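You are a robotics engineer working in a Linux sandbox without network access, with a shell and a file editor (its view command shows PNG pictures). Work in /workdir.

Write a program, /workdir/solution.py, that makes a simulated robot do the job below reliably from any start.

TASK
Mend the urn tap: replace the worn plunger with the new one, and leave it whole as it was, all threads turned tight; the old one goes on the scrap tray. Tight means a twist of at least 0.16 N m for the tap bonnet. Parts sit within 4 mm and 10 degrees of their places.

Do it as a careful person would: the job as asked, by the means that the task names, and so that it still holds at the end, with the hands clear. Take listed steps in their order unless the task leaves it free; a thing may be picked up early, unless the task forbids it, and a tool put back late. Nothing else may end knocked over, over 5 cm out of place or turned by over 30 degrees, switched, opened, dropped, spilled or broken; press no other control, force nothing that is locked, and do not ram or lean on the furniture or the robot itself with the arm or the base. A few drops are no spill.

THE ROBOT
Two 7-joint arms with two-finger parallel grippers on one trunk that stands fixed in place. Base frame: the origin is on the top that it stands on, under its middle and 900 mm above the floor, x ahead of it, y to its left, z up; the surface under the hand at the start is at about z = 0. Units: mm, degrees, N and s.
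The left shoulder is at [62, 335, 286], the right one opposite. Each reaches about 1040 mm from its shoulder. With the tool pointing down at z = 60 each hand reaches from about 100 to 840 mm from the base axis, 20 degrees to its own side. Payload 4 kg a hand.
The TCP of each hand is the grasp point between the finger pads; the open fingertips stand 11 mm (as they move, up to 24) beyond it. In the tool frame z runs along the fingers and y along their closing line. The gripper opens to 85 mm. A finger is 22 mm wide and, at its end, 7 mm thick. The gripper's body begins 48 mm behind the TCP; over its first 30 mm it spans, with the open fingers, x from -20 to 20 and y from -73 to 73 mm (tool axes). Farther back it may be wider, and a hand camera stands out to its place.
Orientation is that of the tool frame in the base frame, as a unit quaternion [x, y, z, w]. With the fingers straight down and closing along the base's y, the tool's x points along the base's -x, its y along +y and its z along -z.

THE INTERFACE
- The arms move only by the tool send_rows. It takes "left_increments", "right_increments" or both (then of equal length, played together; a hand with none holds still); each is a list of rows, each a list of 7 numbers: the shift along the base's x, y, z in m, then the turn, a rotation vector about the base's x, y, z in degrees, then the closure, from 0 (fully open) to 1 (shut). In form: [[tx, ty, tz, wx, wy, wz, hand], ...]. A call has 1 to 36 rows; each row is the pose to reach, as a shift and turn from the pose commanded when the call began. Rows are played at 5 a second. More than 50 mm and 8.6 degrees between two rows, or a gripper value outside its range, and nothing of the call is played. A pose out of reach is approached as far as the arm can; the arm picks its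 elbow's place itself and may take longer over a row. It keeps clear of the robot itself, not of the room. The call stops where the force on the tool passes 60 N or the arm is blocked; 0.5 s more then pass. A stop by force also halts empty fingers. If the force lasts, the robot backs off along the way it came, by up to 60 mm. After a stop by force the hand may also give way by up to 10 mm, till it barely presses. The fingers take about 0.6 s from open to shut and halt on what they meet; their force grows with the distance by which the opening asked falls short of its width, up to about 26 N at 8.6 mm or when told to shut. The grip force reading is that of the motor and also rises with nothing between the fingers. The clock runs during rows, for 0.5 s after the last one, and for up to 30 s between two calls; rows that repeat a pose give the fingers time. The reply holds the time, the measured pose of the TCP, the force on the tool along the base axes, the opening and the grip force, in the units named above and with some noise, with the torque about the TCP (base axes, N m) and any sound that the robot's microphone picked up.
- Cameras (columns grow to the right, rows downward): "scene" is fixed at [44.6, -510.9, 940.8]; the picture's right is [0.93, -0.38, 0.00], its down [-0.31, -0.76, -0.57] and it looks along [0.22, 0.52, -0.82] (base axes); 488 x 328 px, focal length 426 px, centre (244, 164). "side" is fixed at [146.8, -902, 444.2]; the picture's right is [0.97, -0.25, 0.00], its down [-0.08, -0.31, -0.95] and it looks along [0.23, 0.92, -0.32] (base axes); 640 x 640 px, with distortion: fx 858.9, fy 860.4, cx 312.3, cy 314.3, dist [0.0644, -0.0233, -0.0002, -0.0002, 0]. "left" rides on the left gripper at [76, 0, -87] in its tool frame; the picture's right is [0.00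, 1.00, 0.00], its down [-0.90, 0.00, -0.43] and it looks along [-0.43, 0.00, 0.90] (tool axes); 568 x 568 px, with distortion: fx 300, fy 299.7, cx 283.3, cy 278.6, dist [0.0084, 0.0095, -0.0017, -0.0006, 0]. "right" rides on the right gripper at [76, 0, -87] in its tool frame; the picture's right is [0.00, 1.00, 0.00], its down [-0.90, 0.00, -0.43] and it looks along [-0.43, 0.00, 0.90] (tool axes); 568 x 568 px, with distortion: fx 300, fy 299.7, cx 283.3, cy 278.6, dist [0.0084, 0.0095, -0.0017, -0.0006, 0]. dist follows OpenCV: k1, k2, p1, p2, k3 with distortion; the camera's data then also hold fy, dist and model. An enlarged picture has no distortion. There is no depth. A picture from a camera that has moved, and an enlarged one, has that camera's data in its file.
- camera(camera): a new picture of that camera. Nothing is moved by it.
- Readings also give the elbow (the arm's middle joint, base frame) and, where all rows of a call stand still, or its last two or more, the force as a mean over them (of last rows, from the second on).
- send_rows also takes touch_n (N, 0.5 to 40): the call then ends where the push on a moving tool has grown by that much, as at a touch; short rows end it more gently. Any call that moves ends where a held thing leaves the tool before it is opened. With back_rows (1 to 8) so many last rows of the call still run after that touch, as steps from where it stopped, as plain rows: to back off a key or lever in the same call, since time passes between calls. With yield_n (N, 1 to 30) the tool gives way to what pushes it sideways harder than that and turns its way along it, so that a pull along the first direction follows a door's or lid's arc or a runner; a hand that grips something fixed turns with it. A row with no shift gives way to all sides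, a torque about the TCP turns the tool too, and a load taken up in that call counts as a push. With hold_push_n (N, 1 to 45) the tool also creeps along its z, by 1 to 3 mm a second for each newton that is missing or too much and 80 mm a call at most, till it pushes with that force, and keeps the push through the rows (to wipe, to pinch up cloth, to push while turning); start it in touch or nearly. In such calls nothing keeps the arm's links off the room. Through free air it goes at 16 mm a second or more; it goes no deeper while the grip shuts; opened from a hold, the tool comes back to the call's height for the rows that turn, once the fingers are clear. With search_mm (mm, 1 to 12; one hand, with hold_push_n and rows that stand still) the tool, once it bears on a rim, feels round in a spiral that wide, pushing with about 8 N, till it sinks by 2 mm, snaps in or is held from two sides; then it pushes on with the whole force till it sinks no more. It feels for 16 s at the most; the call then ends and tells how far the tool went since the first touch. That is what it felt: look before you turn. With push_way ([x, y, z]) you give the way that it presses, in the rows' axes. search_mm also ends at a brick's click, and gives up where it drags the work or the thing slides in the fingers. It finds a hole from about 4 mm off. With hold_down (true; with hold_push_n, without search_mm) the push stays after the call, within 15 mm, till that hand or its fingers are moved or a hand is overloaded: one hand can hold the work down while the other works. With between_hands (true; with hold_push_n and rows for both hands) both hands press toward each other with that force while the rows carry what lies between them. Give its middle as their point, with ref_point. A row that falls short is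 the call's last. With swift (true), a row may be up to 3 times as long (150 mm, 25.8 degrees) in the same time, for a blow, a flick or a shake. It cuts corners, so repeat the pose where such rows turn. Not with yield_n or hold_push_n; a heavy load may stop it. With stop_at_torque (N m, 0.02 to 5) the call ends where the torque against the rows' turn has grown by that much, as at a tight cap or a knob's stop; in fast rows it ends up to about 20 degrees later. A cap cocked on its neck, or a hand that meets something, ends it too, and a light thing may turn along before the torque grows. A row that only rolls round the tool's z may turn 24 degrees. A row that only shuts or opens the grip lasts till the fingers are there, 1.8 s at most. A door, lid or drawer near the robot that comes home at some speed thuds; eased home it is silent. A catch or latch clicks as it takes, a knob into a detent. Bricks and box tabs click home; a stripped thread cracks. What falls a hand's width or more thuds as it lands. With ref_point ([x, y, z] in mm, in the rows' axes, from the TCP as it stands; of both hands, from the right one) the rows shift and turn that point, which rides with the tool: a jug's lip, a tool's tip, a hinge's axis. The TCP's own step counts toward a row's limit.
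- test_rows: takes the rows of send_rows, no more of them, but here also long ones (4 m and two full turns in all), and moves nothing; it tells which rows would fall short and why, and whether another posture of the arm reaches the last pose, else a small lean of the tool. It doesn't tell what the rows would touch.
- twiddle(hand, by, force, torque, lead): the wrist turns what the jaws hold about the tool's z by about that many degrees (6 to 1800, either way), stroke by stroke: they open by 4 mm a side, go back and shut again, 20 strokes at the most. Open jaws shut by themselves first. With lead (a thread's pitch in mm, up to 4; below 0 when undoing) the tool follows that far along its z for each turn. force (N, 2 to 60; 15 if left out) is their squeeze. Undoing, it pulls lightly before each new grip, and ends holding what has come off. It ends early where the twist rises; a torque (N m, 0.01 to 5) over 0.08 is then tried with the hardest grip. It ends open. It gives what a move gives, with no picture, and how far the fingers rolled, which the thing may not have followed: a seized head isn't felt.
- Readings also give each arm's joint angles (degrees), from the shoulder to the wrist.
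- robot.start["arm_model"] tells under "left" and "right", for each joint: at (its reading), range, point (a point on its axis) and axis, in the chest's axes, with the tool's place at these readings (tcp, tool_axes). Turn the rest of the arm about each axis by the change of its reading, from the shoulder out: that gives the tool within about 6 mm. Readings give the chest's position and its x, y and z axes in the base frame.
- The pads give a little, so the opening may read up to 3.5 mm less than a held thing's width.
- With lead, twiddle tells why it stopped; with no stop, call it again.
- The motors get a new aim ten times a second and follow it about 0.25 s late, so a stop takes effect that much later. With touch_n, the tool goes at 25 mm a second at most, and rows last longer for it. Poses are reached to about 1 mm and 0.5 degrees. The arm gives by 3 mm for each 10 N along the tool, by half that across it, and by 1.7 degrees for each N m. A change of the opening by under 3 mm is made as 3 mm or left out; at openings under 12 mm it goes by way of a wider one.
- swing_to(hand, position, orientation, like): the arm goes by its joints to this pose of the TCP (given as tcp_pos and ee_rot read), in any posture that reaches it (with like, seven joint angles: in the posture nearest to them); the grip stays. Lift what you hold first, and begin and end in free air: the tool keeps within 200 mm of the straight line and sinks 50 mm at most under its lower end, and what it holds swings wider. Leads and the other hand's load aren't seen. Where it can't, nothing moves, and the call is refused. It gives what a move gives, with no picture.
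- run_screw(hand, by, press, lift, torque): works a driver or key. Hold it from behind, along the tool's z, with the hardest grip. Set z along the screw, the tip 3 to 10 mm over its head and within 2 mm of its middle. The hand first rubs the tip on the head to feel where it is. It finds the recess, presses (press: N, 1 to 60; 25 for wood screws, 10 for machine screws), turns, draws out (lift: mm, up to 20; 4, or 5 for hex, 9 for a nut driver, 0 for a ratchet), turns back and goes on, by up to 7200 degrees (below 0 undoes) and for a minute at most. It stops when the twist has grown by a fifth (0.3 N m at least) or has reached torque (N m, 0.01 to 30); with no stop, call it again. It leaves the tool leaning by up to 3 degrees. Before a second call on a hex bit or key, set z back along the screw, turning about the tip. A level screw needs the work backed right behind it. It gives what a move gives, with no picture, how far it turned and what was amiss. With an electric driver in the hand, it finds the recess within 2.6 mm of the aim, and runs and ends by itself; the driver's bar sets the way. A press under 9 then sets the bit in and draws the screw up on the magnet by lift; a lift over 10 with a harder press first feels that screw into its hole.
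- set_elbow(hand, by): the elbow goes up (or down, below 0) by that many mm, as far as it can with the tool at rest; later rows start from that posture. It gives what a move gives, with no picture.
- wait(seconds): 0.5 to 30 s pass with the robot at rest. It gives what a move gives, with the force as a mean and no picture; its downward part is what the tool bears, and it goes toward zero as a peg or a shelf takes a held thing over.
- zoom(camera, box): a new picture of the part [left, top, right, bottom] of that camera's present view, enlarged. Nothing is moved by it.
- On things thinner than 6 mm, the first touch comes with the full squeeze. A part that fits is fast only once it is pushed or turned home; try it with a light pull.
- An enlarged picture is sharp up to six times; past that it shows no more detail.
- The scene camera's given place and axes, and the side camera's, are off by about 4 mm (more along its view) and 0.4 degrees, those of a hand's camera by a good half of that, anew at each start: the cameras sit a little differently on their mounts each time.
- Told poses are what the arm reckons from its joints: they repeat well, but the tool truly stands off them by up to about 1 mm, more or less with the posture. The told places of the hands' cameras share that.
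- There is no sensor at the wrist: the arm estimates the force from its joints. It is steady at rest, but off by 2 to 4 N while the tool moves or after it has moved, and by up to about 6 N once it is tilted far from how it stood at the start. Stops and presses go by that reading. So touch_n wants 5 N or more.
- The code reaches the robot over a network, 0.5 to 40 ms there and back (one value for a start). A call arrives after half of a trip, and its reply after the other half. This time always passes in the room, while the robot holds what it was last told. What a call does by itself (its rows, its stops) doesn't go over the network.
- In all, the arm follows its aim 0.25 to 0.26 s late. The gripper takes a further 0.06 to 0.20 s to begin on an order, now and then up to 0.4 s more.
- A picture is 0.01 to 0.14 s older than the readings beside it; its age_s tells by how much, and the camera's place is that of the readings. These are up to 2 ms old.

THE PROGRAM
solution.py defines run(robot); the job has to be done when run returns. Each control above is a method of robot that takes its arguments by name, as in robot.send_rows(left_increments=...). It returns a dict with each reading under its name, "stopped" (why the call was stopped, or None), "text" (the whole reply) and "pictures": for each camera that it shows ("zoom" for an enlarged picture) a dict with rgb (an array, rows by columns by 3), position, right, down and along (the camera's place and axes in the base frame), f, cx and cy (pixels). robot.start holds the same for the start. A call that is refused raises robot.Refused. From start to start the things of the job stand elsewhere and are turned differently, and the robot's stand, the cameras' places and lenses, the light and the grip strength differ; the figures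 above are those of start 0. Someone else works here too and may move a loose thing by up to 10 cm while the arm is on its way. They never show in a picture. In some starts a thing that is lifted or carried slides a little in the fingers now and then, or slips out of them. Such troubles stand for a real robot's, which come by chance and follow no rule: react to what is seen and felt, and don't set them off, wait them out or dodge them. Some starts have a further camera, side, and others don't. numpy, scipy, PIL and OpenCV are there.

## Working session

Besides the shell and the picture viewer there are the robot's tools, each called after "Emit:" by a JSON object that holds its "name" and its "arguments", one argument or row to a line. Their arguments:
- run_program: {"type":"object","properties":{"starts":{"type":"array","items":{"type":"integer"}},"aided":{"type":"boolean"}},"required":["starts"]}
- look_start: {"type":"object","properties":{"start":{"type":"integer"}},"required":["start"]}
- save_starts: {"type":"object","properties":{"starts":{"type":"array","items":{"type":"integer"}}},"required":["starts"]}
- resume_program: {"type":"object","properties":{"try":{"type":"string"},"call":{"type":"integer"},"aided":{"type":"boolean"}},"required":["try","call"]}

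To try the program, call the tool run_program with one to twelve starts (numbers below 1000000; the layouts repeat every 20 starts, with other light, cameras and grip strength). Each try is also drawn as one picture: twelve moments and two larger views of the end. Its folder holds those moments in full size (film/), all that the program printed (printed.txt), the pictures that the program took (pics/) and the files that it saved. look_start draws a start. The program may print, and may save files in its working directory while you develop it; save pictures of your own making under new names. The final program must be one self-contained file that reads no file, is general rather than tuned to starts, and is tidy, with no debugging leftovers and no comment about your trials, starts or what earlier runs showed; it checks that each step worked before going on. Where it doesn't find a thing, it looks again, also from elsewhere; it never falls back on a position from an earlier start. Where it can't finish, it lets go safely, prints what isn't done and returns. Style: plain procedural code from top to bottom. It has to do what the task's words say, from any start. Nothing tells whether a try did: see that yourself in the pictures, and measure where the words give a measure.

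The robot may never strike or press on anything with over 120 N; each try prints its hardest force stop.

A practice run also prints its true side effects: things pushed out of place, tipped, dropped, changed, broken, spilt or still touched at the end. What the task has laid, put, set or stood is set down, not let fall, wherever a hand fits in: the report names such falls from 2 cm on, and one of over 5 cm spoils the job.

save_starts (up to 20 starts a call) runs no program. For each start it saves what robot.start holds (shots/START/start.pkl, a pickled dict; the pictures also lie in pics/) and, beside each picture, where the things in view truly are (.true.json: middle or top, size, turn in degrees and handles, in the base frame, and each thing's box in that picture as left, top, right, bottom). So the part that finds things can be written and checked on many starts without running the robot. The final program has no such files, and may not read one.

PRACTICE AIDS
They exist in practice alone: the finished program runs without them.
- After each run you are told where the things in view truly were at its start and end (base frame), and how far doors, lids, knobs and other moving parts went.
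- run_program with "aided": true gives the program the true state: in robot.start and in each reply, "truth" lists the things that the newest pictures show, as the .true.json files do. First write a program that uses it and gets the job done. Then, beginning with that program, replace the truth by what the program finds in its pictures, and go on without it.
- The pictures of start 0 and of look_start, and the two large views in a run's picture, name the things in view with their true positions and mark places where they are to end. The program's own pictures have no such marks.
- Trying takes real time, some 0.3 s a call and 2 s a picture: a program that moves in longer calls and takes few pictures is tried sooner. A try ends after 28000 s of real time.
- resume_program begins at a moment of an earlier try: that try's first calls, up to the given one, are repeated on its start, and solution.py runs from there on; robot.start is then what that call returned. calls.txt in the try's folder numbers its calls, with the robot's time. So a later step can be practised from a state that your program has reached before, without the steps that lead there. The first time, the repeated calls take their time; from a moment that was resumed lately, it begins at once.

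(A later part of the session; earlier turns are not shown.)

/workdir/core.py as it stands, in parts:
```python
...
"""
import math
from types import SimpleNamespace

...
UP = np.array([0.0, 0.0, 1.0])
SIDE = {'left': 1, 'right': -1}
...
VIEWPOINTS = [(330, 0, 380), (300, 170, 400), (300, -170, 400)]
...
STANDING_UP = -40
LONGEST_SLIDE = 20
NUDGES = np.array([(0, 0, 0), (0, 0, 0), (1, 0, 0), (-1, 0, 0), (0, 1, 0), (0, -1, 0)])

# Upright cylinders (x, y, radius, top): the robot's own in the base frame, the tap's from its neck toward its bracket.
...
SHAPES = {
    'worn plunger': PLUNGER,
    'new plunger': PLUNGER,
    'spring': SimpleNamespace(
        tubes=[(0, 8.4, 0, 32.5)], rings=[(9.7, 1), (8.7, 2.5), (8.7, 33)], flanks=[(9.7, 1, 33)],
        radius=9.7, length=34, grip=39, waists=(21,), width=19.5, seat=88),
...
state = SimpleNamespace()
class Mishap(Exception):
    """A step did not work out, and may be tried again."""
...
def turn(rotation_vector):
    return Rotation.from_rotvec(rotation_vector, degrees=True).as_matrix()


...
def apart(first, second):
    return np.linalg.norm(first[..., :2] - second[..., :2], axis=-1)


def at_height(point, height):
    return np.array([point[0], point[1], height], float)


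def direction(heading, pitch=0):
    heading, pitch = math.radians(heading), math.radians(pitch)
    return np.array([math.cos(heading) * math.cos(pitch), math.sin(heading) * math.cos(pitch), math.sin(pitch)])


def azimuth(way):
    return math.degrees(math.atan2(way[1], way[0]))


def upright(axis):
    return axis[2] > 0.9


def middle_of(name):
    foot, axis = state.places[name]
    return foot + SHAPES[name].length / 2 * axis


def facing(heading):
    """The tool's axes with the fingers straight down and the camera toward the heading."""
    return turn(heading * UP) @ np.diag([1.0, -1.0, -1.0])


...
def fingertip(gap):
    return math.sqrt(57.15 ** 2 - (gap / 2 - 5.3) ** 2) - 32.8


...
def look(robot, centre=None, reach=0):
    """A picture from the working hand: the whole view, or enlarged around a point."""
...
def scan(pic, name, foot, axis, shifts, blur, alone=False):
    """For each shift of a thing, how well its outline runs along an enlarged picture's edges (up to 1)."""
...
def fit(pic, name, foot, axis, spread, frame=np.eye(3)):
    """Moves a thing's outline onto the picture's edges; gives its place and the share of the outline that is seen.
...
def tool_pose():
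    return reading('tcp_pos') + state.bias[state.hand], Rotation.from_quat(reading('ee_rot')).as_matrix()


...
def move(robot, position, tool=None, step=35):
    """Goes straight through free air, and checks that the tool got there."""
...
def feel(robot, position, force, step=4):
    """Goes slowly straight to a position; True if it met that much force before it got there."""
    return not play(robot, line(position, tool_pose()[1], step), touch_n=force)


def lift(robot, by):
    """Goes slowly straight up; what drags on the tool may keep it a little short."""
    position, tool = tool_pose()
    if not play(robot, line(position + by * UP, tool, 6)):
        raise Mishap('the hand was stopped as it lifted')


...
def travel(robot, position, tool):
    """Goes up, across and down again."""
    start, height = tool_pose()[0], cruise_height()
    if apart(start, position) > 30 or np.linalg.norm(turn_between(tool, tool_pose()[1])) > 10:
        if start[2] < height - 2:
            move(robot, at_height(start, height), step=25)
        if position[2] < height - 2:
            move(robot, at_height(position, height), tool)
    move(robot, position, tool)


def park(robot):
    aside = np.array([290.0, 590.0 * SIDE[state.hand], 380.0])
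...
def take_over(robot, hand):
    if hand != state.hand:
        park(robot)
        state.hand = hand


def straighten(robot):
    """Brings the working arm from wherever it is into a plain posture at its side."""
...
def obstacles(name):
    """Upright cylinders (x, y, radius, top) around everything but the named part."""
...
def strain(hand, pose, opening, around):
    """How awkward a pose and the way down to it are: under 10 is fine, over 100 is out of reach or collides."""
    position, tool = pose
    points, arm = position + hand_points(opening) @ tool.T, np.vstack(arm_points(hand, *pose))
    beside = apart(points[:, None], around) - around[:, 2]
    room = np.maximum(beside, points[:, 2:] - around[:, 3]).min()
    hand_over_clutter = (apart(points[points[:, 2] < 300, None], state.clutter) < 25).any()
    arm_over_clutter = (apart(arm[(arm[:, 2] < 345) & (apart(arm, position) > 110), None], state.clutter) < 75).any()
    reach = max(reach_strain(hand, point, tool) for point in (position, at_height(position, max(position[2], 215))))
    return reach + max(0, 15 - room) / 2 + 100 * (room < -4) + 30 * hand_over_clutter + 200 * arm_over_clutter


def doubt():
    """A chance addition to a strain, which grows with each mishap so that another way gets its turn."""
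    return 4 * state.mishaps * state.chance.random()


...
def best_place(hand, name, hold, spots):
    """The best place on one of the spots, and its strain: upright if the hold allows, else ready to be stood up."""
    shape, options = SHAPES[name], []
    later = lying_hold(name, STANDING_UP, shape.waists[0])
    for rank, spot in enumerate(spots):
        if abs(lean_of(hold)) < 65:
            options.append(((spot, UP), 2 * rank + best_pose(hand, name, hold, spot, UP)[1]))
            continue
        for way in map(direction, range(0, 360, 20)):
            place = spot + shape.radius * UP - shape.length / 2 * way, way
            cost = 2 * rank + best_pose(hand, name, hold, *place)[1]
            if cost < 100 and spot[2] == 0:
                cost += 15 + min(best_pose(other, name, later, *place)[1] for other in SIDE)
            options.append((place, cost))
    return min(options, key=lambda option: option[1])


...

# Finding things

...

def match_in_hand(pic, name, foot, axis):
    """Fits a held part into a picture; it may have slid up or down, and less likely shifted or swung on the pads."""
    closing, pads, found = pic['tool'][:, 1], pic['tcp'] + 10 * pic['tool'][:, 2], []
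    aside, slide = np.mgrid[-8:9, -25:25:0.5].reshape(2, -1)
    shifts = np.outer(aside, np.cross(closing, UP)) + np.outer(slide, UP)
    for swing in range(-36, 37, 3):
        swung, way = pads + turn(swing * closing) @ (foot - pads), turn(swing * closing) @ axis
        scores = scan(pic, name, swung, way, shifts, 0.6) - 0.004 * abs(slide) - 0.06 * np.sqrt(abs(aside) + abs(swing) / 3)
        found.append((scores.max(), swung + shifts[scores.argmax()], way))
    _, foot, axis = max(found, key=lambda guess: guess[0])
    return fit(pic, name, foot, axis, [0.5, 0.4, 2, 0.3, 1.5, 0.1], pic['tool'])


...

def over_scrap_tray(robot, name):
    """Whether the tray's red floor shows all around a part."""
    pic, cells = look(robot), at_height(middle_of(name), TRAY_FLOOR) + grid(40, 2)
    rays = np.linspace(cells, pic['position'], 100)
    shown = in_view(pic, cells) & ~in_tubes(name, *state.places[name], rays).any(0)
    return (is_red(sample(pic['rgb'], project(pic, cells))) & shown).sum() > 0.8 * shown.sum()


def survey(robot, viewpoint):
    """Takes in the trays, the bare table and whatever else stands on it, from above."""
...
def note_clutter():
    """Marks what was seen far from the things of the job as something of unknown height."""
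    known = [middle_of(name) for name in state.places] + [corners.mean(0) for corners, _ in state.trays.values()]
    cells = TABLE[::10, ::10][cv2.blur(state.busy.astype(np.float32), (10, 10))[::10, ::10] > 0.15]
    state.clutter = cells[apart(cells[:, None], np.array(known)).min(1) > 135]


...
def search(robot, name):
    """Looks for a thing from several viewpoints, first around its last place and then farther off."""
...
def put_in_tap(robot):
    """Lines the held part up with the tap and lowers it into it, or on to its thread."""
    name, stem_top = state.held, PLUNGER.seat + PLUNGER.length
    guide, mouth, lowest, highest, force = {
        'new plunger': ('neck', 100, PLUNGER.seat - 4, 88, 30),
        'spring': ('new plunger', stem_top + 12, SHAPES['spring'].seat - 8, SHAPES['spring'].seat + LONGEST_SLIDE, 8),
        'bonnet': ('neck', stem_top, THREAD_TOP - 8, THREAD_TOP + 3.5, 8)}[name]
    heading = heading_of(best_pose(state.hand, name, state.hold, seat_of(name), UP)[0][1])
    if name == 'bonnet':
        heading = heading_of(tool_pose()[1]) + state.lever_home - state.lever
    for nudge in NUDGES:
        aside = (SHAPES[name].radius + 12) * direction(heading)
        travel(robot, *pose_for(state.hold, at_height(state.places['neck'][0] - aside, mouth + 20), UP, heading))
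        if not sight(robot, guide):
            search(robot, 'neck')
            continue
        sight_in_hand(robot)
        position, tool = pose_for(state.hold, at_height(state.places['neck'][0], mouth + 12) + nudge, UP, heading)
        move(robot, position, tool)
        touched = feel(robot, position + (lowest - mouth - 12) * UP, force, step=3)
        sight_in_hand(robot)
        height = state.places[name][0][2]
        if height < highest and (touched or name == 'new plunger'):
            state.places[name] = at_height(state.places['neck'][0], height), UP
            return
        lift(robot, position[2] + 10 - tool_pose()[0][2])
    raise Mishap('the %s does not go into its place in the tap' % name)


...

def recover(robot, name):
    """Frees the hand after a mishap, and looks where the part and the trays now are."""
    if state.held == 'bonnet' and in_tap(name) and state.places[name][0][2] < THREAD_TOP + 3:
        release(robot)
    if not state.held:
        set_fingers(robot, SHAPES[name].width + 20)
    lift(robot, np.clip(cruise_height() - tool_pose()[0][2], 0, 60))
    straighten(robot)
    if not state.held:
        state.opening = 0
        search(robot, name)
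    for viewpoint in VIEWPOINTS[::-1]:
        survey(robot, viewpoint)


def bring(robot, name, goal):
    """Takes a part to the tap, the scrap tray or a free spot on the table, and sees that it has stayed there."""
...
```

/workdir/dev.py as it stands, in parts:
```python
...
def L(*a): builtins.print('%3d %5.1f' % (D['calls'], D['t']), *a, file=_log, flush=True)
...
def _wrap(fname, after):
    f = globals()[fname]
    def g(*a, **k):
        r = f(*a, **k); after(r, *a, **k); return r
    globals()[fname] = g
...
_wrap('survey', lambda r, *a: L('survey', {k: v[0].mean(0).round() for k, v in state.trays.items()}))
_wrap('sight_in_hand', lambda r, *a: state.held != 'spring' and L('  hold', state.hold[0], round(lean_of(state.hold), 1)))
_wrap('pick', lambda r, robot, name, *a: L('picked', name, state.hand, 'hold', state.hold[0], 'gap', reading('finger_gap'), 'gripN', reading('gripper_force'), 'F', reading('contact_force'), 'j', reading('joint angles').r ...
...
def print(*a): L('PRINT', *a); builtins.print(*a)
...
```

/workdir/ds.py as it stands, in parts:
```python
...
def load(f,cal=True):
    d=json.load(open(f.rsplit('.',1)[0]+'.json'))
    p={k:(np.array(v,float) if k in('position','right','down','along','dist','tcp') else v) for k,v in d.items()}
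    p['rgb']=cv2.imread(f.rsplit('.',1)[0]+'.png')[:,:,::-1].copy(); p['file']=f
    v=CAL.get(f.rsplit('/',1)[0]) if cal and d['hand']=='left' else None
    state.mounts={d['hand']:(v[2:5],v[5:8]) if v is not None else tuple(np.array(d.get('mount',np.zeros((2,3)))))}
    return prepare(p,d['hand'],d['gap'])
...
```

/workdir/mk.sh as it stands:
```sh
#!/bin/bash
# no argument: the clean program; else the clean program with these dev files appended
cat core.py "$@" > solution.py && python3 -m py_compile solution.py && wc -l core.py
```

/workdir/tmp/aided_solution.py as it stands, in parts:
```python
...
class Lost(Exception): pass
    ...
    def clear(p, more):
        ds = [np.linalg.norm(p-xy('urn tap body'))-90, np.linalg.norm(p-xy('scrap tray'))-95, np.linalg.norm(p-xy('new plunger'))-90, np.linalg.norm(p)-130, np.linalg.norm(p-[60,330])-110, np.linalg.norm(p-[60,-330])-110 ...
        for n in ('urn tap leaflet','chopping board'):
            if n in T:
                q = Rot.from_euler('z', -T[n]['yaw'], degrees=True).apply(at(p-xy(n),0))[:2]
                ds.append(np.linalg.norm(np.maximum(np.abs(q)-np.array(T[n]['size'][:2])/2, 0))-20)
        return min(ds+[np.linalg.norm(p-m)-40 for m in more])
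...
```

```bash
cd /workdir && cat > tmp/ed5.py <<'E'
s=open('core.py').read()
def R(a,b):
    global s
    assert s.count(a)==1,(s.count(a),a)
    s=s.replace(a,b)
a=s.index('def match_in_hand('); b=s.index('def over_scrap_tray(')
s=s[:a]+'''def match_in_hand(pic, name, foot, axis, sway):
    """Fits a held part into a picture; it may have slid, and less likely shifted or swung on the pads by up to sway."""
    closing, pads, found = pic['tool'][:, 1], pic['tcp'] + 10 * pic['tool'][:, 2], []
    aside, slide = np.mgrid[-sway:sway + 1, -25:25:0.5].reshape(2, -1)
    shifts = np.outer(aside, np.cross(closing, UP)) + np.outer(slide, UP)
    for swing in np.arange(-1.5 * sway, 1.5 * sway + 1):
        swung, way = pads + turn(3 * swing * closing) @ (foot - pads), turn(3 * swing * closing) @ axis
        scores = scan(pic, name, swung, way, shifts, 0.6) - 0.004 * abs(slide) - 0.06 * np.sqrt(abs(aside) + abs(swing))
        found.append((scores.max(), swung + shifts[scores.argmax()], way))
    _, foot, axis = max(found, key=lambda guess: guess[0])
    return fit(pic, name, foot, axis, [0.5, 0.4, 2, 0.3, 1.5, 0.1], pic['tool'])


def sight_in_hand(robot, sway=8):
    """Measures how the part sits in the fingers; False if that is not clear.

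    The spring, whose coils all look alike, is left to touch.
    """
    name = state.held
    if name == 'spring':
        return True
    pic = look(robot, middle_of(name), SHAPES[name].radius + 0.4 * SHAPES[name].length + 10)
    foot, axis, share = match_in_hand(pic, name, *state.places[name], sway)
    if share > 0.5:
        state.places[name] = foot, axis
        state.hold = (foot - pic['tcp']) @ pic['tool'], axis @ pic['tool']
    return share > 0.7


'''+s[b:]
R('''    for nudge in NUDGES:
''','''    for attempt, nudge in enumerate(NUDGES):
''')
R('''            continue
        sight_in_hand(robot)
''','''            continue
        if not sight_in_hand(robot) and attempt > 0:
            break
''')
R('''force, step=3)
        sight_in_hand(robot)
''','''force, step=3)
        sight_in_hand(robot, sway=0)
''')
R('''    """Goes up, across and down again."""''','''    """Goes up and across, and feels its way down again."""''')
R('''            move(robot, at_height(position, height), tool)
    move(robot, position, tool)
''','''            move(robot, at_height(position, height), tool)
    if position[2] < min(height, tool_pose()[0][2]) - 15 and feel(robot, position, 15, step=5):
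        raise Mishap('the hand met something on its way down')
    move(robot, position, tool)
''')
R('''    return reach + max(0, 15 - room) / 2 + 100 * (room < -4) + 30 * hand_over_clutter + 200 * arm_over_clutter
''','''    tightness = max(0, 15 - room) / 2 + (room < -4) * (84 - 4 * room)
    return reach + tightness + 30 * hand_over_clutter + 200 * arm_over_clutter
''')
R('''def recover(robot, name):''','''def drag_clear(robot, name):
    """Draws a lying part out of a corner, under the shut fingertips; False if it has room enough where it is."""
    (foot, axis), radius, around = state.places[name], SHAPES[name].radius, obstacles(name)
    back = foot + 15 * axis + radius * UP
    walls = around[around[:, 3] > back[2] - 1.5 * radius]
    ways = np.array([direction(heading) for heading in range(0, 360, 15)])
    rooms = (apart(middle_of(name) + 25 * ways[:, None], walls) - walls[:, 2]).min(1)
    if rooms.min() > 30:
        return False
    way = ways[np.argmax([room + doubt() / 4 for room in rooms])]
    tools = [turn(lean * np.cross(UP, way)) @ facing(heading) for lean in (0, 15, 30) for heading in range(0, 360, 30)]
    options = [(hand, (back - 4 * way - fingertip(0) * tool[:, 2], tool)) for hand in SIDE for tool in tools]
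    hand, (position, tool) = min(options, key=lambda option: strain(*option, 0, around) + doubt() / 4)
    take_over(robot, hand)
    state.opening = 0
    travel(robot, position + 20 * UP, tool)
    if feel(robot, position - 10 * UP, 6, step=2):
        stroke = 18 / max(np.linalg.norm(np.cross(way, axis)), 0.4)
        move(robot, tool_pose()[0] - 3 * UP)
        feel(robot, tool_pose()[0] + stroke * way - 2 * UP, 15, step=3)
    lift(robot, 30)
    return True


def recover(robot, name):''')
R('''        state.opening = 0
        search(robot, name)
    for viewpoint in VIEWPOINTS[::-1]:
        survey(robot, viewpoint)
''','''        state.opening = 0
        search(robot, name)
        if state.mishaps % 2 == 0 and not upright(state.places[name][1]) and drag_clear(robot, name):
            search(robot, name)
    for viewpoint in VIEWPOINTS[::-1]:
        survey(robot, viewpoint)
''')
open('core.py','w').write(s)
E
python3 tmp/ed5.py; awk 'length > 120 {print FNR": "$0}' core.py
cat > mkres.py <<'E'
# mkres.py RUN CALL NAME GOAL MISHAPS : writes dev_res.py, which rebuilds the state of an earlier try at a call and goes on with one step
import sys,re,json,glob
run,call,name,goal,mish=sys.argv[1:6]; call=int(call)
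log=[l for l in open('runs/%s/log.txt'%run) if l.split()[0].isdigit()]
early=[l for l in log if int(l.split()[0])<=call]
mounts={m[1]:[list(map(float,m[k].split())) for k in (2,3)] for l in early if (m:=re.search(r'calibrated (\w+) \[(.*?)\] \[(.*?)\]',l))}
bracket=[float(l.split()[3]) for l in early if ' bracket ' in l][0]; lever=[float(l.split()[3]) for l in early if ' lever ' in l][0]
n=max(int(m[1]) for l in early if (m:=re.search(r'fit p(\d+)',l)))
j=json.load(open('runs/%s/p%03d.json'%(run,n+1)))
open('dev_res.py','w').write(f'''
def _run(robot):
    vars(state).update(readings=dict(robot.start), hand={j['hand']!r}, opening=40, held=None, hold=None, bias={{h: np.zeros(3) for h in SIDE}},
        mounts={{h: tuple(np.array(v)) for h, v in {mounts!r}.items()}}, places={{k: tuple(np.array(v)) for k, v in {j['places']!r}.items()}},
        trays={{}}, lever={lever}, lever_home={lever}, bracket={bracket}, mishaps=0, chance=np.random.default_rng(0))
    robot.start = dict(robot.start, pictures={{h: robot.camera(camera=h)['pictures'][h] for h in SIDE}})
    lift(robot, 60); straighten(robot)
    for v in VIEWPOINTS[::-1]: survey(robot, v)
    note_clutter()
    _carry, todo = carry, [{mish}]
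    def first(*a):
        if todo:
            state.mishaps = todo.pop() - 1
            raise Mishap('resumed')
        return _carry(*a)
    globals()['carry'] = first
    try: bring(robot, {name!r}, {goal!r})
    except Unfinished as e: print(e)
_wrap('drag_clear', lambda r, *a: L('SLIP dragged', r, state.hand, tool_pose()[0], tool_pose()[1][:, 2]))
''')
E
python3 mkres.py 031_start208 212 'new plunger' tap 1 && ./mk.sh dev.py dev_res.py; sed -n '210,214p' runs/031_start208/calls.txt | cut -c1-120; grep "MISHAP\|SLIP\|FOUND" runs/026_start122/log.txt | cut -c1-140 | head -24
```

```text
1252 core.py
210 307.7 s send_rows
211 308.5 s send_rows
212 309.8 s send_rows
213 310.7 s send_rows
214 312.9 s send_rows
162 257.6 SLIP new plunger
163 262.0 !! MISHAP the new plunger is no longer in the fingers
177 284.3 FOUND new plunger [195.5   36.95  13.42] [ 0.18  0.98 -0.11] true-est [-1.  -0.1 -0.5] tilt 97 yaw -3.0
192 318.3 !! MISHAP the fingers met something over the new plunger
206 342.8 FOUND new plunger [195.5   36.95  13.42] [ 0.18  0.98 -0.11] true-est [-1.  -0.1 -0.5] tilt 97 yaw -3.0
221 376.2 !! MISHAP the fingers met something over the new plunger
235 399.9 FOUND new plunger [195.53  36.63  14.82] [ 0.18  0.97 -0.15] true-est [-1.   0.4 -0.5] tilt 97 yaw -3.0
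333 555.0 SLIP spring
334 558.8 !! MISHAP the spring is no longer in the fingers
348 584.7 FOUND spring [152.32  37.96   9.7 ] [ 0.92 -0.38  0.  ] true-est [-0.  -1.5 -0.7] tilt 90 yaw 65.0
357 600.3 !! MISHAP no hand can get at the spring
371 618.5 FOUND spring [152.15  37.55   9.7 ] [ 0.93 -0.36  0.  ] true-est [-0.  -1.5 -0.7] tilt 90 yaw 65.0
380 632.3 !! MISHAP no hand can get at the spring
394 652.6 FOUND spring [152.32  37.96   9.7 ] [ 0.92 -0.38  0.  ] true-est [-0.  -1.5 -0.7] tilt 90 yaw 65.0
403 667.5 !! MISHAP no hand can get at the spring
417 688.8 FOUND spring [152.99  38.37   9.7 ] [ 0.91 -0.41  0.  ] true-est [-0.5 -1.5 -0.7] tilt 90 yaw 65.0
432 714.5 !! MISHAP the fingers met something over the spring
446 738.5 FOUND spring [152.15  37.55   9.7 ] [ 0.93 -0.36  0.  ] true-est [-0.  -1.5 -0.7] tilt 90 yaw 65.0
462 771.1 !! MISHAP the fingers met something over the spring
476 795.6 FOUND spring [152.99  37.37   9.7 ] [ 0.91 -0.41  0.  ] true-est [-0.5 -0.5 -0.7] tilt 90 yaw 65.0
485 809.6 !! MISHAP no hand can get at the spring
499 832.7 FOUND spring [152.82  36.96   9.7 ] [ 0.92 -0.38  0.  ] true-est [-0.5 -0.5 -0.7] tilt 90 yaw 65.0
508 847.7 !! MISHAP no hand can get at the spring
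522 869.4 FOUND spring [152.15  36.55   9.7 ] [ 0.93 -0.36  0.  ] true-est [-0.  -0.5 -0.7] tilt 90 yaw 65.0
```

Emit:
{"name": "resume_program", "arguments": {
  "try": "031_start208",
  "call": 212,
  "aided": true
}}

```text
start 208: the program ran to its end; ended at 1599 s after 720 calls; force stops 0; side effects: ut new is still touched; picture: runs/032_start208/film.png
truly, at the start (base frame, mm): urn tap body middle [272.0, -8.0, 50.0], turned -43.0 degrees; new plunger middle [211.0, 165.0, 40.0], turned -99.0 degrees; tap bonnet middle [261.0, -19.0, 135.0], turned -43.0 degrees; scrap tray middle [214.0, -297.0, 15.0], turned 110.0 degrees; urn tap leaflet middle [560.0, 81.0, 133.0], turned -97.0 degrees; chopping board middle [550.0, -370.0, 7.0], turned 90.0 degrees; spares tray middle [214.0, 185.0, 9.0], turned -99.0 degrees
truly, at the end (base frame, mm): urn tap body middle [272.0, -9.0, 50.0], turned -43.0 degrees; new plunger middle [261.0, -20.0, 102.0], turned 48.0 degrees; tap spring middle [139.0, 63.0, 17.0], turned -58.0 degrees; tap bonnet middle [117.0, -158.0, 21.0], turned -48.0 degrees; worn plunger middle [219.0, -295.0, 40.0], turned -58.0 degrees; scrap tray middle [214.0, -297.0, 15.0], turned 110.0 degrees; spares tray middle [214.0, 185.0, 9.0], turned -99.0 degrees; urn tap leaflet middle [560.0, 81.0, 133.0], turned -97.0 degrees; tea towel middle [449.0, -730.0, 3.0], its own corners [[561.0, -820.0, 1.0], [562.0, -814.0, 3.0], [554.0, -815.0, 5.0], [551.0, -818.0, 6.0]], 26% lying open
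Trying again: resumed
Trying again: the fingers met something over the new plunger
Trying again: the fingers met something over the new plunger
Trying again: the hand met something on its way down
Trying again: it found no way there; nothing moved
Trying again: the hand met something on its way down
Trying again: the fingers met something over the new plunger
Trying again: the fingers met something over the new plunger
EXC TypeError("<lambda>() got an unexpected keyword argument 'sway'")
```

```bash
cd /workdir && sed -i "s/^_wrap('sight_in_hand', lambda r, \*a:/_wrap('sight_in_hand', lambda r, *a, **k:/" dev.py; grep -v "survey\|PRINT\|stop send" runs/032_start208/log.txt | cut -c1-150 | sed 's/ true-est/ e/' | head -64
```

```text
 15 329.8 !! MISHAP resumed
 29 348.4 FOUND new plunger [207.85 -76.46   6.8 ] [0.58 0.68 0.45] e [ 1.3 -1.   1. ] tilt 64 yaw -167.0
 38 362.9 choose new plunger left hold [21.36  0.   52.02] -40
 42 376.9   feel 15 False tcp [233.5 -44.4  90.6] miss [-0.43  1.52  0.07] F [ 1.3  0.7 -1. ] 
 47 381.2   feel 9 True tcp [234.94 -48.07  74.03] miss [ 0.67 -1.78 27.87] F [ 1.1 -3.1  0. ] 
 47 381.2 !! MISHAP the fingers met something over the new plunger
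133 542.5 FOUND new plunger [211.49 -75.5    7.8 ] [0.56 0.69 0.45] e [-1.7 -2.5  0. ] tilt 64 yaw -166.0
135 556.4   feel 15 False tcp [218.69 -66.67  70.03] miss [0.35 0.   0.7 ] F [1.5 1.8 0.1] 
137 560.0   feel 6 True tcp [218.79 -67.37  52.83] miss [ 0.45 -0.7  13.5 ] F [1.1 0.9 1.1] 
139 564.0   feel 15 False tcp [190.69 -94.77  48.03] miss [-0.71  0.69 -2.5 ] F [2.  1.3 0.9] 
140 565.9 SLIP dragged True left [191.19 -94.57  77.33] [ 0.18  0.18 -0.97]
150 578.8 FOUND new plunger [210.17 -76.78   6.07] [0.63 0.66 0.41] e [-1.7 -2.   3. ] tilt 64 yaw -165.0
159 593.4 choose new plunger left hold [21.36  0.   52.02] -40
161 601.8   feel 15 False tcp [239.36 -46.81  87.23] miss [ 0.5  -0.26 -0.43] F [1.6 0.8 0.3] 
166 605.7   feel 9 True tcp [235.93 -47.32  75.88] miss [-1.76  0.07 32.05] F [-0.7 -1.3  0.2] 
166 605.7 !! MISHAP the fingers met something over the new plunger
180 631.1 FOUND new plunger [210.67 -77.28   7.07] [0.63 0.66 0.41] e [-2.2 -1.5  2. ] tilt 64 yaw -165.0
189 647.0 choose new plunger left hold [32.93  0.   65.81] -40
191 655.0   feel 15 True tcp [248.04 -38.5  106.04] miss [-2.59 -3.33 17.38] F [ 1.1 -0.1 -0.3] 
191 655.0 !! MISHAP the hand met something on its way down
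281 809.7 FOUND new plunger [210.67 -78.25   9.25] [0.61 0.76 0.23] e [-1.7 -4.   6.5] tilt 64 yaw -165.0
290 826.2 choose new plunger left hold [32.93  0.   65.81] -40
292 835.9   feel 15 True tcp [251.43 -30.25 112.08] miss [-0.63 -3.1  32.47] F [-0.4 -2.5 -1.2] 
292 835.9 !! MISHAP the hand met something on its way down
378 992.7 FOUND new plunger [210.67 -77.75   8.25] [0.61 0.76 0.23] e [-1.7 -4.5  7.5] tilt 64 yaw -165.0
380 1006.1   feel 15 False tcp [218.48 -68.63  66.26] miss [ 0.21 -0.65 -0.21] F [ 1.9  0.2 -1.2] 
382 1010.1   feel 6 True tcp [218.38 -68.33  52.66] miss [ 0.11 -0.35 16.19] F [2.3 0.2 0.4] 
384 1014.6   feel 15 False tcp [ 186.18 -100.03   46.96] miss [-0.68  0.42 -3.4 ] F [ 3.4  0.  -1.1] 
385 1016.3 SLIP dragged True left [ 186.18 -100.53   77.76] [ 0.18  0.18 -0.97]
467 1159.1 FOUND new plunger [209.67 -76.78   6.57] [0.63 0.66 0.41] e [-1.2 -2.   2.5] tilt 65 yaw -165.0
476 1175.3 choose new plunger left hold [21.36  0.   52.02] -40
478 1184.2   feel 15 False tcp [239.43 -46.7   87.63] miss [ 1.07 -0.15 -0.53] F [ 3.   0.8 -1. ] 
483 1188.3   feel 9 True tcp [235.76 -48.23  74.86] miss [-0.93 -0.34 30.53] F [-0.1 -0.4 -1.5] 
483 1188.3 !! MISHAP the fingers met something over the new plunger
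569 1339.1 FOUND new plunger [210.49 -76.25   6.8 ] [0.63 0.63 0.45] e [-2.2 -1.5  1. ] tilt 65 yaw -165.0
578 1354.0 choose new plunger left hold [21.36  0.   52.02] -40
580 1362.1   feel 15 False tcp [239.   -47.67  90.44] miss [ 0.11  0.18 -0.09] F [ 3.2 -0.3 -0.2] 
585 1366.4   feel 9 True tcp [234.05 -48.98  70.46] miss [-2.03 -0.42 24.3 ] F [ 0.7 -0.3  0.3] 
585 1366.4 !! MISHAP the fingers met something over the new plunger
671 1515.3 FOUND new plunger [210.17 -78.25   8.75] [0.61 0.76 0.23] e [-1.2 -4.   7. ] tilt 65 yaw -165.0
673 1528.2   feel 15 False tcp [222.45 -64.24  68.68] miss [ 0.26 -0.17  0.89] F [3.3 1.7 0.6] 
675 1532.3   feel 6 True tcp [221.95 -65.04  52.08] miss [-0.24 -0.97 14.29] F [ 2.7  0.8 -0.6] 
677 1536.8   feel 15 False tcp [190.35 -95.94  46.68] miss [-0.18  1.32 -3.1 ] F [ 3.5  0.8 -0.7] 
678 1538.3 SLIP dragged True left [190.75 -96.84  77.48] [ 0.  0. -1.]
688 1550.8 FOUND new plunger [207.22 -80.02   0.  ] [0. 0. 1.] e [-1.2 -2.   0. ] tilt 0 yaw -148.0
697 1566.8 choose new plunger left hold [-0. -0. 69.] 0
699 1573.2   feel 15 False tcp [207.21 -79.92 116.79] miss [-0.01  0.1  -0.21] F [ 4.   1.2 -1.3] 
702 1575.7   fit p203 new plunger [205.87 -81.59   0.31] axis [0.06 0.11] share 0.70 scan 0.72 e [ 0.1 -0.4 -0.3] tilt 0 yaw -148.0
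704 1578.7   feel 9 False tcp [205.6  -81.25  68.58] miss [-0.27  0.34 -0.42] F [ 3.7  0.6 -0.5] 
707 1582.3 picked new plunger left hold [-0.51  0.   68.78] gap 10.0 gripN 24.3 F [ 4.   0.4 -1.7] j [ 30.  56. -71. 104.  59.  66.  -2.]
713 1592.2   fit p204 neck [261.57 -18.33   0.19] axis [-0.  0.] share 0.98 scan 0.74 
715 1593.3   fit p205 new plunger [254.97 -41.25 120.38] axis [-0.23 -0.34] share 0.96 scan 0.16 e [ 0.1 -0.8  0.6] tilt 0 yaw 48.0
715 1593.3   hold [-0.3   0.21 68.11] -0.1
717 1598.3   feel 30 False tcp [261.83 -18.64 133.59] miss [ 0.31 -0.74  3.48] F [1.6 2.5 9.2] [261.7  -18.66  65.48]
719 1599.3   fit p206 new plunger [261.63 -18.51  65.86] axis [-0.11 -0.74] share 0.96 scan 0.52 e [-0.6 -1.3  0.1] tilt 0 yaw 48.0
719 1599.3 Traceback (most recent call last):
  File "solution.py", line 1320, in run
    try: _run(Spy(robot))
         ~~~~^^^^^^^^^^^^
  File "solution.py", line 1345, in _run
    try: bring(robot, 'new plunger', 'tap')
         ~~~~~^^^^^^^^^^^^^^^^^^^^^^^^^^^^^
  File "solution.py", line 1283, in g
    r = f(*a, **k); after(r, *a, **k); return r
```

```bash
cd /workdir && python3 - <<'E'
import json,glob,cv2,numpy as np
last=None
for f in sorted(glob.glob('runs/032_start208/p???.json')):
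    j=json.load(open(f)); t=[x for x in j['truth'] or [] if x['name']=='tap bonnet']
    if t and (last is None or np.abs(np.array(t[0]['centre'])-last).max()>2): last=np.array(t[0]['centre']); print(f[-8:-5],last,t[0]['tilt'])
ims=[cv2.resize(cv2.imread('runs/032_start208/p%03d.png'%n),(500,500)) for n in (4,5,10)]
cv2.imwrite('tmp/m.png',np.hstack(ims))
E
grep -n "fit p\|survey" runs/032_start208/log.txt | head -0
```

```text
001 [ 158. -120.   45.] 0
108 [ 117. -158.   21.] 90
```

View /workdir/tmp/m.png

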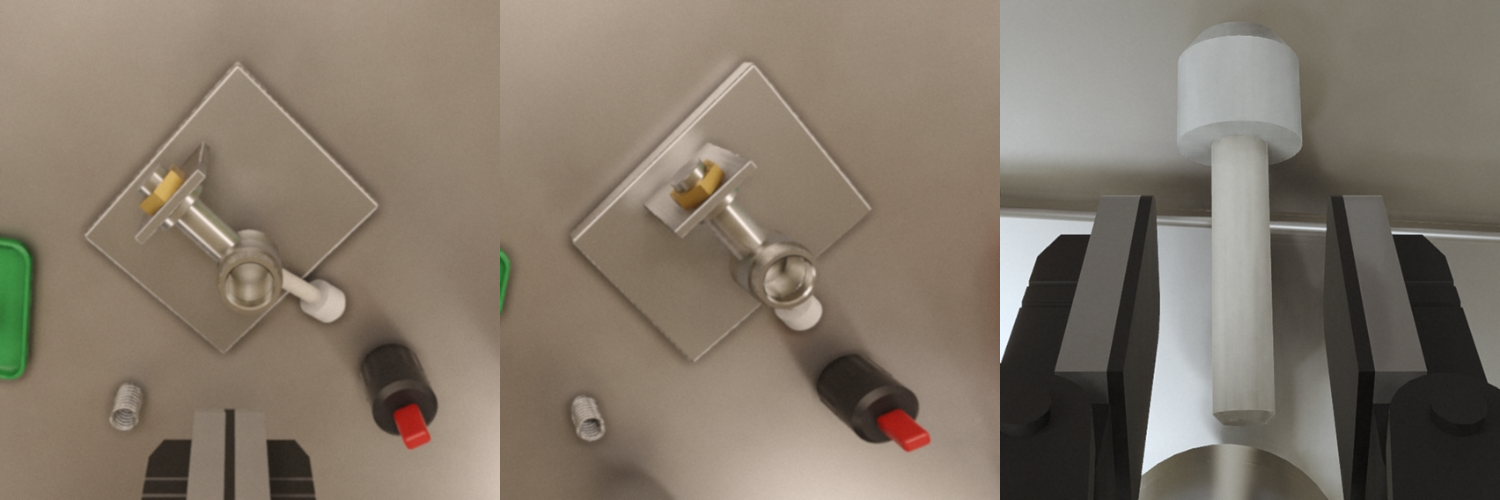

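```bash
cd /workdir && cat > tmp/ed6.py <<'E'
s=open('core.py').read()
a=s.index('def drag_clear('); b=s.index('def recover(')
s=s[:a]+'''def push_clear(robot, name):
    """Pushes a lying part out of its corner with the shut fingertips."""
    hand, (position, tool), way = choose_push(name)
    take_over(robot, hand)
    state.opening = 0
    travel(robot, position + 35 * UP, tool)
    if feel(robot, position, 8):
        raise Mishap('the fingers met something beside the %s' % name)
    feel(robot, position + way, 12)
    lift(robot, 35)


'''+s[b:]
a=s.index('# Finding things')
s=s[:a]+'''def room_around(name, points):
    """How far points lie from whatever would stop a lying part."""
    around = obstacles(name)
    walls = around[around[:, 3] > middle_of(name)[2] - SHAPES[name].radius / 2]
    return (apart(points[..., None, :], walls) - walls[:, 2]).min(-1)


def choose_push(name):
    """The hand, its pose behind a lying part's thick end and the stroke that bring the part to the most room."""
    (foot, axis), shape, around, options = state.places[name], SHAPES[name], obstacles(name), []
    thick, spine = foot + 15 * axis, np.linspace(foot, foot + shape.length * axis)
    leans = [0 * UP] + [25 * direction(heading) for heading in range(0, 360, 45)]
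    for way in map(direction, range(0, 360, 15)):
        rooms = room_around(name, np.linspace(thick, thick + PUSH * way))
        if rooms.min() < min(rooms[0], shape.radius) - 2:
            continue
        behind = next(point for point in np.linspace(thick, thick - 150 * way, 150)
                      if apart(point, spine).min() > shape.radius + 15)
        stroke = thick + (PUSH - shape.radius - 10) * way - behind
        for hand, lean, twist in itertools.product(SIDE, leans, range(0, 360, 90)):
            tool = turn(lean) @ facing(azimuth(way) + twist)
            position = behind + (7 - shape.radius) * UP - fingertip(0) * tool[:, 2]
            cost = max(strain(hand, (point, tool), 0, around) for point in np.linspace(position, position + stroke, 4))
            options.append((cost - min(rooms[-1], 60) / 3 + doubt() / 4, hand, (position, tool), stroke))
    if not options:
        raise Mishap('the %s is hemmed in' % name)
    return min(options, key=lambda option: option[0])[1:]


'''+s[a:]
old='''        if state.mishaps % 2 == 0 and not upright(state.places[name][1]) and drag_clear(robot, name):
            search(robot, name)
'''
assert old in s
s=s.replace(old,'''        if state.mishaps % 2 == 0 and not upright(state.places[name][1]) and room_around(name, middle_of(name)) < 50:
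            push_clear(robot, name)
            search(robot, name)
''').replace('import math\n','import itertools\nimport math\n').replace('LONGEST_SLIDE = 20\n','LONGEST_SLIDE = 20\nPUSH = 70\n')
open('core.py','w').write(s)
E
python3 tmp/ed6.py; sed -i "s/_wrap('drag_clear', lambda r, \*a: L('SLIP dragged', r, /_wrap('choose_push', lambda r, *a: L('SLIP push', r[0], r[1][0], r[1][1][:, 2], r[2]))\n_wrap('push_clear', lambda r, *a: L('SLIP pushed', r, /" mkres.py
python3 mkres.py 031_start208 212 'new plunger' tap 2 && ./mk.sh dev.py dev_res.py
```

```text
1272 core.py
```

Emit:
{"name": "resume_program", "arguments": {
  "try": "031_start208",
  "call": 212,
  "aided": true
}}

```text
start 208: the program ran to its end; ended at 2677 s after 1305 calls; force stops 1, the hardest at 60 N; side effects: ut scrap was pushed out of place; ut body is still touched; picture: runs/033_start208/film.png
truly, at the start (base frame, mm): urn tap body middle [272.0, -8.0, 50.0], turned -43.0 degrees; new plunger middle [211.0, 165.0, 40.0], turned -99.0 degrees; tap bonnet middle [261.0, -19.0, 135.0], turned -43.0 degrees; scrap tray middle [214.0, -297.0, 15.0], turned 110.0 degrees; urn tap leaflet middle [560.0, 81.0, 133.0], turned -97.0 degrees; chopping board middle [550.0, -370.0, 7.0], turned 90.0 degrees; spares tray middle [214.0, 185.0, 9.0], turned -99.0 degrees
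truly, at the end (base frame, mm): urn tap body middle [273.0, -1.0, 50.0], turned -46.0 degrees; new plunger middle [209.0, -21.0, 25.0], turned 136.0 degrees; tap spring middle [139.0, 63.0, 17.0], turned -58.0 degrees; tap bonnet middle [158.0, -120.0, 45.0], turned -62.0 degrees; worn plunger middle [258.0, -341.0, 40.0], turned -42.0 degrees; scrap tray middle [255.0, -345.0, 15.0], turned 127.0 degrees; spares tray middle [214.0, 185.0, 9.0], turned -99.0 degrees; urn tap leaflet middle [560.0, 81.0, 133.0], turned -97.0 degrees
Trying again: resumed
Trying again: the fingers met something beside the new plunger
Trying again: the fingers met something over the new plunger
Trying again: the hand does not reach there
Trying again: the hand met something on its way down
Trying again: the fingers met something beside the new plunger
Trying again: the hand met something on its way down
Trying again: the fingers met something over the new plunger
Trying again: the hand was stopped on its way
Trying again: the hand met something on its way down
Trying again: the fingers met something over the new plunger
Trying again: no hand can get at the new plunger
Trying again: no hand can get at the new plunger
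Trying again: the fingers met something beside the new plunger
the new plunger could not be brought to the tap
```

```bash
cd /workdir && grep "SLIP\|MISHAP\|FOUND\|choose\| True\|limit\|blocked" runs/033_start208/log.txt | cut -c1-140 | sed 's/ true-est/ e/' | head -44; python3 - <<'E'
import json,glob,numpy as np
last=None
for f in sorted(glob.glob('runs/033_start208/p???.json')):
    j=json.load(open(f)); t=[x for x in j['truth'] or [] if x['name']=='scrap tray']
    if t and (last is None or np.abs(np.array(t[0]['centre'])-last).max()>2): last=np.array(t[0]['centre']); print(f[-8:-5],last)
E
```

```text
 15 332.0 !! MISHAP resumed
101 474.3 FOUND new plunger [208.25 -76.91   9.87] [0.58 0.72 0.38] e [ 0.8 -2.   0.5] tilt 64 yaw -167.0
101 474.3 SLIP push left [208.39 -34.03  35.15] [ 0.  0. -1.] [ 21.15 -78.94   0.  ]
106 496.8   feel 8 True tcp [208.3 -34.1  65.2] miss [-0.09 -0.07 30.05] F [1.1 1.9 0.4] 
106 496.8 !! MISHAP the fingers met something beside the new plunger
192 646.1 FOUND new plunger [213.06 -73.79   5.13] [0.57 0.6  0.55] e [-1.7 -1.   0. ] tilt 62 yaw -163.0
201 661.2 choose new plunger left hold [32.93  0.   65.81] -40
208 672.8   feel 9 True tcp [243.55 -40.73  84.27] miss [-1.32 -3.61 25.39] F [-4.5 -7.   1.7] 
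208 672.8 !! MISHAP the fingers met something over the new plunger
294 832.8 FOUND new plunger [212.35 -75.46   6.3 ] [0.58 0.68 0.45] e [-1.2 -2.   2.5] tilt 61 yaw -161.0
294 832.8 SLIP push right [214.15 -48.07  30.39] [-0.3   0.3  -0.91] [ 38.34 -66.41   0.  ]
301 859.3 !! MISHAP the hand does not reach there
302 860.5    stop send_rows [205.5, -54.5, 68.9] F [-1.5, 0.0, 0.0] g 28.8 stopped in row 1 (right hand): the force on the tool passed its l
387 1005.8 FOUND new plunger [211.45 -76.43   7.07] [0.59 0.69 0.41] e [ 1.3 -1.5  2. ] tilt 63 yaw -163.0
396 1021.1 choose new plunger left hold [32.93  0.   65.81] -40
400 1035.3   feel 15 True tcp [249.1  -34.26 101.49] miss [-0.05 -1.98 12.83] F [ 1.6 -4.6 -2.1] 
400 1035.3 !! MISHAP the hand met something on its way down
486 1189.0 FOUND new plunger [213.3  -74.86   7.07] [0.61 0.68 0.41] e [-1.2 -2.5  2. ] tilt 63 yaw -163.0
486 1189.0 SLIP push right [208.34 -40.31  32.9 ] [ 0.  0. -1.] [ 38.34 -66.41   0.  ]
492 1214.8   feel 8 True tcp [208.27 -39.83  61.24] miss [-0.07  0.47 28.34] F [-1.4 -1.   1.5] 
492 1214.8 !! MISHAP the fingers met something beside the new plunger
578 1366.1 FOUND new plunger [212.67 -74.75  10.75] [0.61 0.76 0.23] e [ 0.3 -3.5  6. ] tilt 61 yaw -161.0
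587 1382.1 choose new plunger left hold [32.93  0.   65.81] -40
591 1396.2   feel 15 True tcp [253.91 -24.9  120.23] miss [-0.15 -1.25 39.11] F [ 3.2 -1.9 -1.2] 
591 1396.2 !! MISHAP the hand met something on its way down
677 1545.3 FOUND new plunger [ 141.35 -257.83   27.92] [ 0.02 -0.92 -0.39] e [ 92.8 240.   11. ] tilt 60 yaw -161.0
677 1545.3 SLIP push right [ 129.79 -231.32   39.47] [-0.3  -0.3  -0.91] [ 43.38 -75.13   0.  ]
685 1573.6 SLIP pushed None right [ 172.22 -306.36   74.4 ] [-0.3  -0.3  -0.91]
740 1667.0 FOUND new plunger [214.04 -72.84   7.82] [0.59 0.62 0.52] e [-0.2 -0.5 -1.5] tilt 60 yaw -161.0
749 1681.5 choose new plunger left hold [21.36  0.   52.02] -40
758 1701.2   feel 9 True tcp [237.56 -48.11  64.22] miss [-0.79 -1.68 14.  ] F [ 1.5 -3.2 -1.1] 
758 1701.2 !! MISHAP the fingers met something over the new plunger
844 1842.1 FOUND new plunger [215.77 -72.96   6.05] [0.57 0.67 0.48] e [-1.2 -2.   1.5] tilt 60 yaw -161.0
853 1855.8 choose new plunger left hold [32.93  0.   65.81] -40
861 1869.6 !! MISHAP the hand was stopped on its way
947 2021.5 FOUND new plunger [216.13 -71.36   8.19] [0.57 0.75 0.34] e [-1.7 -3.5  3.5] tilt 63 yaw -164.0
947 2021.5 SLIP push right [243.93 -79.39  32.92] [ 0.  0. -1.] [-53.51  53.51   0.  ]
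954 2051.5   feel 12 True tcp [239.68 -75.49  32.44] miss [ 49.26 -49.61  -0.49] F [-1.7 -1.4  0.3] 
955 2053.2 SLIP pushed None right [238.88 -75.49  67.54] [ 0.  0. -1.]
1037 2201.1 FOUND new plunger [212.35 -67.11   8.82] [0.64 0.57 0.52] e [-1.2 -1.5 -3.5] tilt 62 yaw -166.0
1046 2217.8 choose new plunger left hold [32.93  0.   65.81] -40
1050 2232.5   feel 15 True tcp [249.96 -33.01 106.08] miss [-1.28 -0.92  9.37] F [ 0.2 -2.2 -1.9] 
1050 2232.5 !! MISHAP the hand met something on its way down
1136 2385.2 FOUND new plunger [212.67 -68.28   5.57] [0.63 0.66 0.41] e [-1.2 -2.5  4.5] tilt 62 yaw -166.0
001 [ 214. -297.   15.]
203 [ 255. -345.   15.]
```

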